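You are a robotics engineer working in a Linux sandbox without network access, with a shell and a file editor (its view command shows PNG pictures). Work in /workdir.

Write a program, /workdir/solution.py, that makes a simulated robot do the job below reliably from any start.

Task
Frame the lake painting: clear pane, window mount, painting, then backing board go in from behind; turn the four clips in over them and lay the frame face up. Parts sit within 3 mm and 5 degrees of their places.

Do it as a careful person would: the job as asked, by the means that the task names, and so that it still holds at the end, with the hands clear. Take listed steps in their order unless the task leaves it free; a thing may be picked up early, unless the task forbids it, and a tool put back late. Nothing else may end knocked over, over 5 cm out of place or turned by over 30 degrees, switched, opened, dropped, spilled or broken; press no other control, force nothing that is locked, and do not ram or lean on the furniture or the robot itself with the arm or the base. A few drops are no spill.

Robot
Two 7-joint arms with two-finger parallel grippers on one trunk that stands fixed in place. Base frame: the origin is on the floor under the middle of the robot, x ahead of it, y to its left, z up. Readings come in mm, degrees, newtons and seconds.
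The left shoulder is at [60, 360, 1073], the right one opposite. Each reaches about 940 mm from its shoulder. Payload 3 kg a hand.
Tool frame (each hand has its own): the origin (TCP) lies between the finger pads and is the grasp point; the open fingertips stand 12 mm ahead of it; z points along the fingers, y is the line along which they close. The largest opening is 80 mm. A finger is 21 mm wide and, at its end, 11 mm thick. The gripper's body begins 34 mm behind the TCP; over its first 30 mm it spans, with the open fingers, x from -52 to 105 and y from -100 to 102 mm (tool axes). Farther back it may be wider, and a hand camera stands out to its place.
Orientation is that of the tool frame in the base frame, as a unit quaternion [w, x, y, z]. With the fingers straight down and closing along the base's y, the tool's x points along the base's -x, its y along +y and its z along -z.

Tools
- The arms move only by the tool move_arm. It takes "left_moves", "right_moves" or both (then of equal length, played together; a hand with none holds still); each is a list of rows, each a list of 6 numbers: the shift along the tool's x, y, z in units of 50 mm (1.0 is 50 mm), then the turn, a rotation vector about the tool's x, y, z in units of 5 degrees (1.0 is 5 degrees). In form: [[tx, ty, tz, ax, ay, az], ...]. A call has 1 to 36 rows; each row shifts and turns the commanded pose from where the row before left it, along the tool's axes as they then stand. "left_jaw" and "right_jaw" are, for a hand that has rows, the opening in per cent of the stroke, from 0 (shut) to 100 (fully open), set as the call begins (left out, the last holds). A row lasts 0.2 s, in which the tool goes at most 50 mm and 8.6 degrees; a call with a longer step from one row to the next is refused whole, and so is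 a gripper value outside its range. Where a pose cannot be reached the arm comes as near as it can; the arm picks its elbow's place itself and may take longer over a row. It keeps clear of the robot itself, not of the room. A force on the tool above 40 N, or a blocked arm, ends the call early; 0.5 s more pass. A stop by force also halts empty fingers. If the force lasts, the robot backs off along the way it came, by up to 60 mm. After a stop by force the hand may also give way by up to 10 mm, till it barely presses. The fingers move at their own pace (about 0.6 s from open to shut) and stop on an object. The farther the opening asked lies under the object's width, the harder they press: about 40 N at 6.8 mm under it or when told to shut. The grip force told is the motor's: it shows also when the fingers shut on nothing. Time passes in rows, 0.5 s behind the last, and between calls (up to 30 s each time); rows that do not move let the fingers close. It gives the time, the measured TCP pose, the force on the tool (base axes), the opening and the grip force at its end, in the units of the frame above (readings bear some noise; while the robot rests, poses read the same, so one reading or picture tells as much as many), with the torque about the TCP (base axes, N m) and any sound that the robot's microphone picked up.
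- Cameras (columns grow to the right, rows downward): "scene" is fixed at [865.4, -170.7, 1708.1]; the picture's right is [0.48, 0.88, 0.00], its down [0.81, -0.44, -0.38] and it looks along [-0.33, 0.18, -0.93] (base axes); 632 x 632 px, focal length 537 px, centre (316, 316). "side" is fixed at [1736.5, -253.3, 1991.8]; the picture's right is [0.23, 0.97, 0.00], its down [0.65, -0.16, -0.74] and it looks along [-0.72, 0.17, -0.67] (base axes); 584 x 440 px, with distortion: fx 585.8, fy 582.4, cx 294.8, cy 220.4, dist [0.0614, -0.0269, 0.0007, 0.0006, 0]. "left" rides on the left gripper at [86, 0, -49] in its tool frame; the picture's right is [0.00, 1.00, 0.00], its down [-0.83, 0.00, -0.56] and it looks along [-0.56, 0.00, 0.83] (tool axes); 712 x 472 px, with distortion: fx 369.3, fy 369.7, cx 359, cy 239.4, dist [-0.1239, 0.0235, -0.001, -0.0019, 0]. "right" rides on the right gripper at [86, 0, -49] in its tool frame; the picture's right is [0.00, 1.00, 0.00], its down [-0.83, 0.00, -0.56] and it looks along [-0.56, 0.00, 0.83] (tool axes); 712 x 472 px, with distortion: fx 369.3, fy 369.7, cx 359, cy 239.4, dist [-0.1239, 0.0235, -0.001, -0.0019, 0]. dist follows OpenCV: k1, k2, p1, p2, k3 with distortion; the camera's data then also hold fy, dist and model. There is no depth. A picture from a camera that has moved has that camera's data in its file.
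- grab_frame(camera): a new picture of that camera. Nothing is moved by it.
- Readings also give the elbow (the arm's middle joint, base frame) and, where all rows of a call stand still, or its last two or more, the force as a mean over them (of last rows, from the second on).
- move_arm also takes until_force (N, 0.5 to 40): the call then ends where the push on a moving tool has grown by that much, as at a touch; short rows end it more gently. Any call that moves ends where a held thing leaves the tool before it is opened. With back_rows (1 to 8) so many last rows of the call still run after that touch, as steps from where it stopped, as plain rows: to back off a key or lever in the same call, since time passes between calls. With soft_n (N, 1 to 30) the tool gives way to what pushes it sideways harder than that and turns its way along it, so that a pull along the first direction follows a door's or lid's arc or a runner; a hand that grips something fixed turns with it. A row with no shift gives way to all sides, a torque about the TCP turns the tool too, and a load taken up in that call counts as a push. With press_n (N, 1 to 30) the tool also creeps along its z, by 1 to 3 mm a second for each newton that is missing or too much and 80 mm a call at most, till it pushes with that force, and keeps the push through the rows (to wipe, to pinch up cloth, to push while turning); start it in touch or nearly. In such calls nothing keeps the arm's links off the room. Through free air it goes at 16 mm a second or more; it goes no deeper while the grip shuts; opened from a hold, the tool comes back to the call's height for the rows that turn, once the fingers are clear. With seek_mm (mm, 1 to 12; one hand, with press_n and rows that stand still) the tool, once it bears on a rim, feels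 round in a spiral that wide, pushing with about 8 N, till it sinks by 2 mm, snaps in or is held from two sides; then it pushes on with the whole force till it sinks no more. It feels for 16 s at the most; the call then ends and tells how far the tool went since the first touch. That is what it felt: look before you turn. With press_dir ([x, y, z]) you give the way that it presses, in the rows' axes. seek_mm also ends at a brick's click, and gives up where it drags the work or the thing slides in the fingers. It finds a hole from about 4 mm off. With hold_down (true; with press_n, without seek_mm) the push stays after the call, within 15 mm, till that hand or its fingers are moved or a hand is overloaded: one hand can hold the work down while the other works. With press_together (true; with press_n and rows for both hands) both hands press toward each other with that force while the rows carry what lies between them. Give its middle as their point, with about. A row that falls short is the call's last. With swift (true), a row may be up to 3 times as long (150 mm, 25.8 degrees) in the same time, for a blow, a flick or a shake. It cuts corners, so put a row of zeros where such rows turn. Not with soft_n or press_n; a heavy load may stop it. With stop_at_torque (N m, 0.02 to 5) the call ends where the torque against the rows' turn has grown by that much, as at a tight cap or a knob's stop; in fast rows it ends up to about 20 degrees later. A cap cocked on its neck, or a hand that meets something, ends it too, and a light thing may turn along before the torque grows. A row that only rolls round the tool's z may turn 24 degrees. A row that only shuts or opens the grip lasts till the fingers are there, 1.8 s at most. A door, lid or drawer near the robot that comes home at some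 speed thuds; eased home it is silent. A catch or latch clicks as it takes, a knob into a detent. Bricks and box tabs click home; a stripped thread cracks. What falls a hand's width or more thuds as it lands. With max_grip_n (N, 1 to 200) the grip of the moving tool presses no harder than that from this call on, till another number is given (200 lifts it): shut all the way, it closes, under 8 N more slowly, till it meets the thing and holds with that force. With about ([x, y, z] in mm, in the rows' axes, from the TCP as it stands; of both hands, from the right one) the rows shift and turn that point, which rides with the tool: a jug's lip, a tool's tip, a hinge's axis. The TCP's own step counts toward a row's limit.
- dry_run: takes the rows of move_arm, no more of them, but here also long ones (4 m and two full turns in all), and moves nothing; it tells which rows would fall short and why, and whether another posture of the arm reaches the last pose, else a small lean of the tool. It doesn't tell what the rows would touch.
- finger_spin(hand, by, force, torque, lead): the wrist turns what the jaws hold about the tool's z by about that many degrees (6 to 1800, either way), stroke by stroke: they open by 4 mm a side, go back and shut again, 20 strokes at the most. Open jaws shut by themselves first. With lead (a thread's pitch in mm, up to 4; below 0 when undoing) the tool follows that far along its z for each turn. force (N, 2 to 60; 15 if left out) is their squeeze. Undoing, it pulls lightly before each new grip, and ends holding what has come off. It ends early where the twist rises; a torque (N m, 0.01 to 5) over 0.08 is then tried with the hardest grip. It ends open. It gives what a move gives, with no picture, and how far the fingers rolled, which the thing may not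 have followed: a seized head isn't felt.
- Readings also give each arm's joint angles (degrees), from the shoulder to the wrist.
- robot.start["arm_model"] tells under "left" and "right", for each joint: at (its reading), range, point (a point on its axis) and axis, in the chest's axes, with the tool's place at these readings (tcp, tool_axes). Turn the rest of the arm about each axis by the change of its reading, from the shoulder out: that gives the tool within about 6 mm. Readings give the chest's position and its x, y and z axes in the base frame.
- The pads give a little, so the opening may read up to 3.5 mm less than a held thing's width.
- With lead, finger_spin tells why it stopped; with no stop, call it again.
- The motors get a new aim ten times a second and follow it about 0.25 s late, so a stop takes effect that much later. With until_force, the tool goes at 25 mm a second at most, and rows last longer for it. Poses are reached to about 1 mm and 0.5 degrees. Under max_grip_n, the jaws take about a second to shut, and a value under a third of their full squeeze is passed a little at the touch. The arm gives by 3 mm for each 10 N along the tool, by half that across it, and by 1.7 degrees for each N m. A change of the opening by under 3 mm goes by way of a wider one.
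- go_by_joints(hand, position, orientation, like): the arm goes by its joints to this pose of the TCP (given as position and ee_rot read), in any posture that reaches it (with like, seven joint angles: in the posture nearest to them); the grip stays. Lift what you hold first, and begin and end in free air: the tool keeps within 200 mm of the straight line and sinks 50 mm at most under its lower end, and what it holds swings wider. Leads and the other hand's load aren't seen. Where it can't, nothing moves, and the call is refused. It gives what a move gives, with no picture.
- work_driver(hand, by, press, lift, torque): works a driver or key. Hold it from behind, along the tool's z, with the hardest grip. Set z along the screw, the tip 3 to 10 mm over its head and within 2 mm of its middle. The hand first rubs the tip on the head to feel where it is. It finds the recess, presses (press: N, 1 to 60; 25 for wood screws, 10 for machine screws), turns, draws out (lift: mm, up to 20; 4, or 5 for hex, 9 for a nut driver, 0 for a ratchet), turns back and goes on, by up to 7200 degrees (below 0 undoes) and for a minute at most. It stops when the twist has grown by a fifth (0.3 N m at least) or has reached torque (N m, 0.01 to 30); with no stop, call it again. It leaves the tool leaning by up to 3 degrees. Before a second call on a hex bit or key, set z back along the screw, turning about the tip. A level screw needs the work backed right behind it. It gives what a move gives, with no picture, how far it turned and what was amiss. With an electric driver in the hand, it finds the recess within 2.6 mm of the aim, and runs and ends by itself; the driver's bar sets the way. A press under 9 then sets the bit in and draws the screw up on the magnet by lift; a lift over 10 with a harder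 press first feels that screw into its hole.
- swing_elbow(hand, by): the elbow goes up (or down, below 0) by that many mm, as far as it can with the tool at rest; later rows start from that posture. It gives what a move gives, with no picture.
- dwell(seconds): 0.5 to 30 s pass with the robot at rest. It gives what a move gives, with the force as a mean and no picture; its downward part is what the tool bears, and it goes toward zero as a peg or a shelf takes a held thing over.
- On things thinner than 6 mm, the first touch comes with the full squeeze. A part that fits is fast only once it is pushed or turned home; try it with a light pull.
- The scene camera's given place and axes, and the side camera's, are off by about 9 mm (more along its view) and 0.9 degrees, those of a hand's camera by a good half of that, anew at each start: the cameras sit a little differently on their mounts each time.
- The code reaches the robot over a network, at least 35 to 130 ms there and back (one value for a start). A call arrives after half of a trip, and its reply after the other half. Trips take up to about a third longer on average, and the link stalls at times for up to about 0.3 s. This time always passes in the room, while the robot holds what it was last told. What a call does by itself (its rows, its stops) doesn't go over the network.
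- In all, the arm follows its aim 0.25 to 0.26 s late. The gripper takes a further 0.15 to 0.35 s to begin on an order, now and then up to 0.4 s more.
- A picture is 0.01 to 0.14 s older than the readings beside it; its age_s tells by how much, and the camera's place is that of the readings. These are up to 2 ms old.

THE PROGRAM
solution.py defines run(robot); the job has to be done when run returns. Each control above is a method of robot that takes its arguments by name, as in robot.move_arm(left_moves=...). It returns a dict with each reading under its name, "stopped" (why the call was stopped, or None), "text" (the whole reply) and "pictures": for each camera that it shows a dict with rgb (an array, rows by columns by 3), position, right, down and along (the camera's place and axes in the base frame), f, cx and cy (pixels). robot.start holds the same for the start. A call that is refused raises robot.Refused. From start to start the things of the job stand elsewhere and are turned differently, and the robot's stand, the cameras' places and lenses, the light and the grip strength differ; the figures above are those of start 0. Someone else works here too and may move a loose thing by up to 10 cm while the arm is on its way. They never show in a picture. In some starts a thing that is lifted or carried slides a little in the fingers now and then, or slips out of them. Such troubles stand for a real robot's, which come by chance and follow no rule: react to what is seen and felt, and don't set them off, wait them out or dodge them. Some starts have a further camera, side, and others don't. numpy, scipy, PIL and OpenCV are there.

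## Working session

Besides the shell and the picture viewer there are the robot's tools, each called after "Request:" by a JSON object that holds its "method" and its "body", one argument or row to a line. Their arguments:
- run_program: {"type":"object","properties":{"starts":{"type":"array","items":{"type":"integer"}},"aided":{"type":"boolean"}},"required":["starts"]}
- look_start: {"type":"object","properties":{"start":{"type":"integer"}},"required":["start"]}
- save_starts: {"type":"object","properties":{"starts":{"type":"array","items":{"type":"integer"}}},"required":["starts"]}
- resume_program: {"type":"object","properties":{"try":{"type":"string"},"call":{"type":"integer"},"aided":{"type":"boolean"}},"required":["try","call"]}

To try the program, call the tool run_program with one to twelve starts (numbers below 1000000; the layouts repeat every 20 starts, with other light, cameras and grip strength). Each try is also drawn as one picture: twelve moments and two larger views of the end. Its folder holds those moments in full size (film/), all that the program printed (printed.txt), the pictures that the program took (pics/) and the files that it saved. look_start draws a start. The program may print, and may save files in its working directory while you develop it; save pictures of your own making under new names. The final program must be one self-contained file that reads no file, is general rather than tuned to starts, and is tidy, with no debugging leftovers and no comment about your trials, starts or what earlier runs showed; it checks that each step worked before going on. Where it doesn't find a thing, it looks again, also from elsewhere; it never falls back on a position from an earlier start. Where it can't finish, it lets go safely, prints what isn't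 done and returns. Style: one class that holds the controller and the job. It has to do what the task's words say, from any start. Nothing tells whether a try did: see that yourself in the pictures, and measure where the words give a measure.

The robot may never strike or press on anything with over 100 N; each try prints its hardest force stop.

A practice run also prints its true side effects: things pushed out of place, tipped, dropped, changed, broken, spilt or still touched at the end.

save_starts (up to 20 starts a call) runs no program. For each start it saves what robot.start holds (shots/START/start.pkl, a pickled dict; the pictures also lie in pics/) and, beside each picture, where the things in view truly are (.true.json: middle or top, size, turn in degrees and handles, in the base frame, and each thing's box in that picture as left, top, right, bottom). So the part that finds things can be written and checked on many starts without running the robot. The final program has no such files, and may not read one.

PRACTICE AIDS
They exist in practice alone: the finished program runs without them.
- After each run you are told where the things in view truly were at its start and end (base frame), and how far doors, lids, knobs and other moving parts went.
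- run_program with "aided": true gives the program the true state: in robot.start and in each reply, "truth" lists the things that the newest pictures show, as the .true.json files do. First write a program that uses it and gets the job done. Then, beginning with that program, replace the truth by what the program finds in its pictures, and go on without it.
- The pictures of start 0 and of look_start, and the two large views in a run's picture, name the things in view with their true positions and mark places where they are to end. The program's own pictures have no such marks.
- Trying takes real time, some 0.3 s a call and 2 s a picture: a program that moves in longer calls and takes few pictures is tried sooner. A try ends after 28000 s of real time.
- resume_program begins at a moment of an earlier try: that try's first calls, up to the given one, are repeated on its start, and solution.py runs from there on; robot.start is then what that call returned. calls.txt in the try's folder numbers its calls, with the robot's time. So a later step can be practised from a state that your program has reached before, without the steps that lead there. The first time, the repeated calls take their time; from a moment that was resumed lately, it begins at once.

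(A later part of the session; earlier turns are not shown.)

View /workdir/tmp/ends039.png

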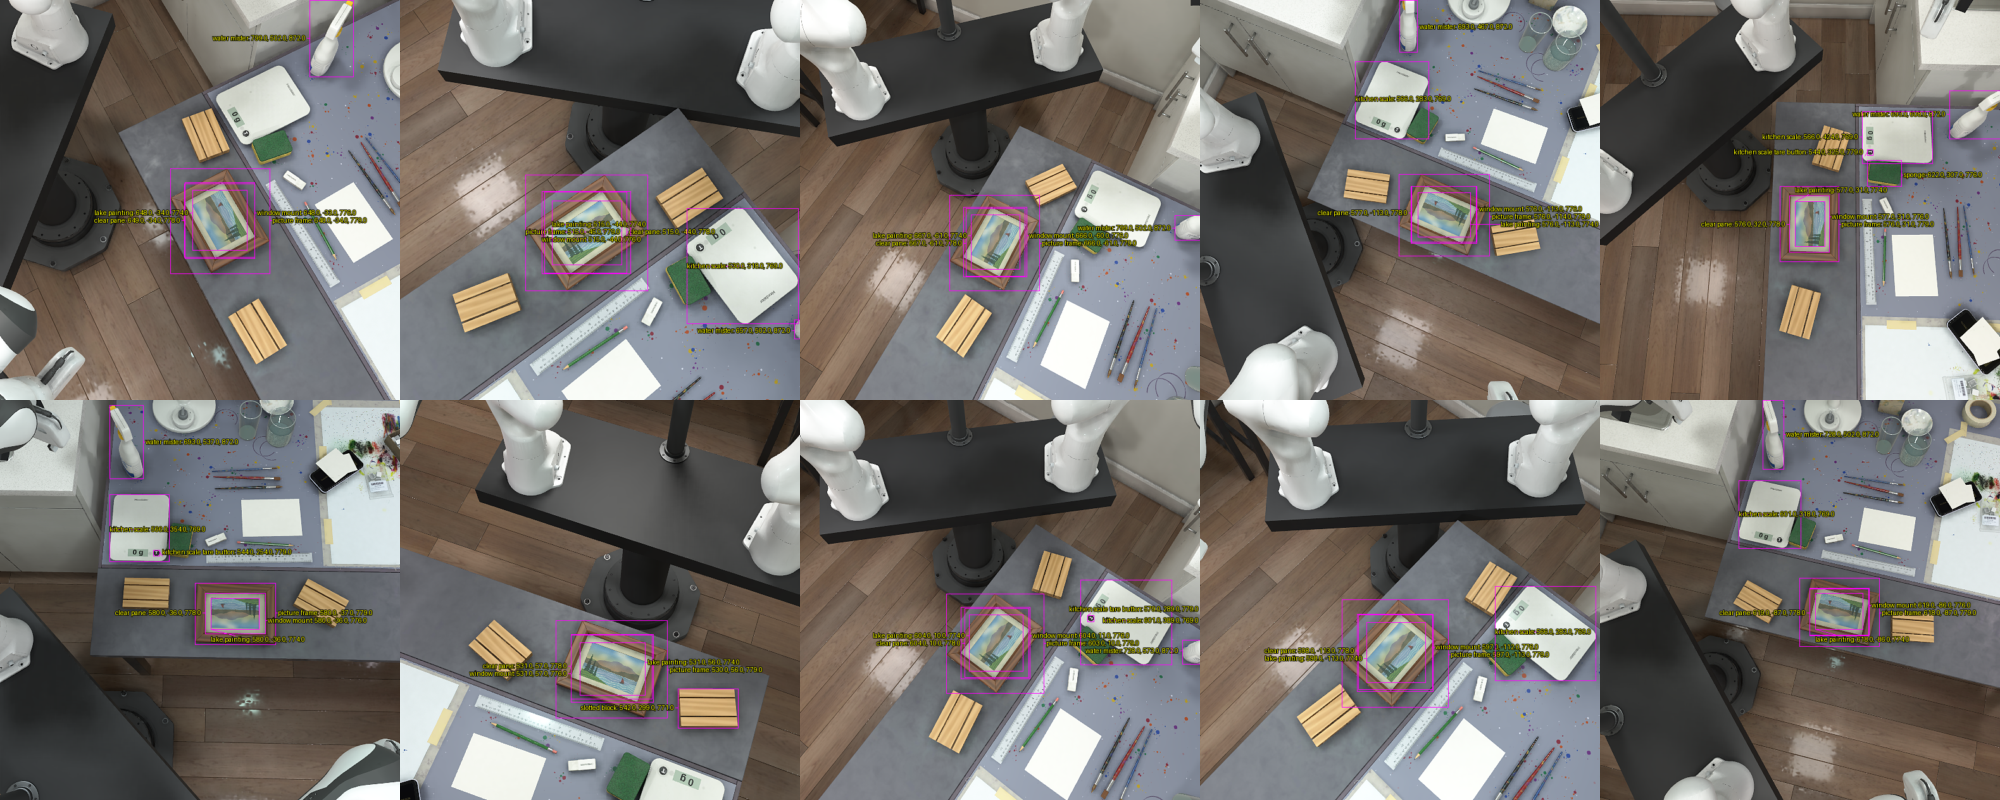

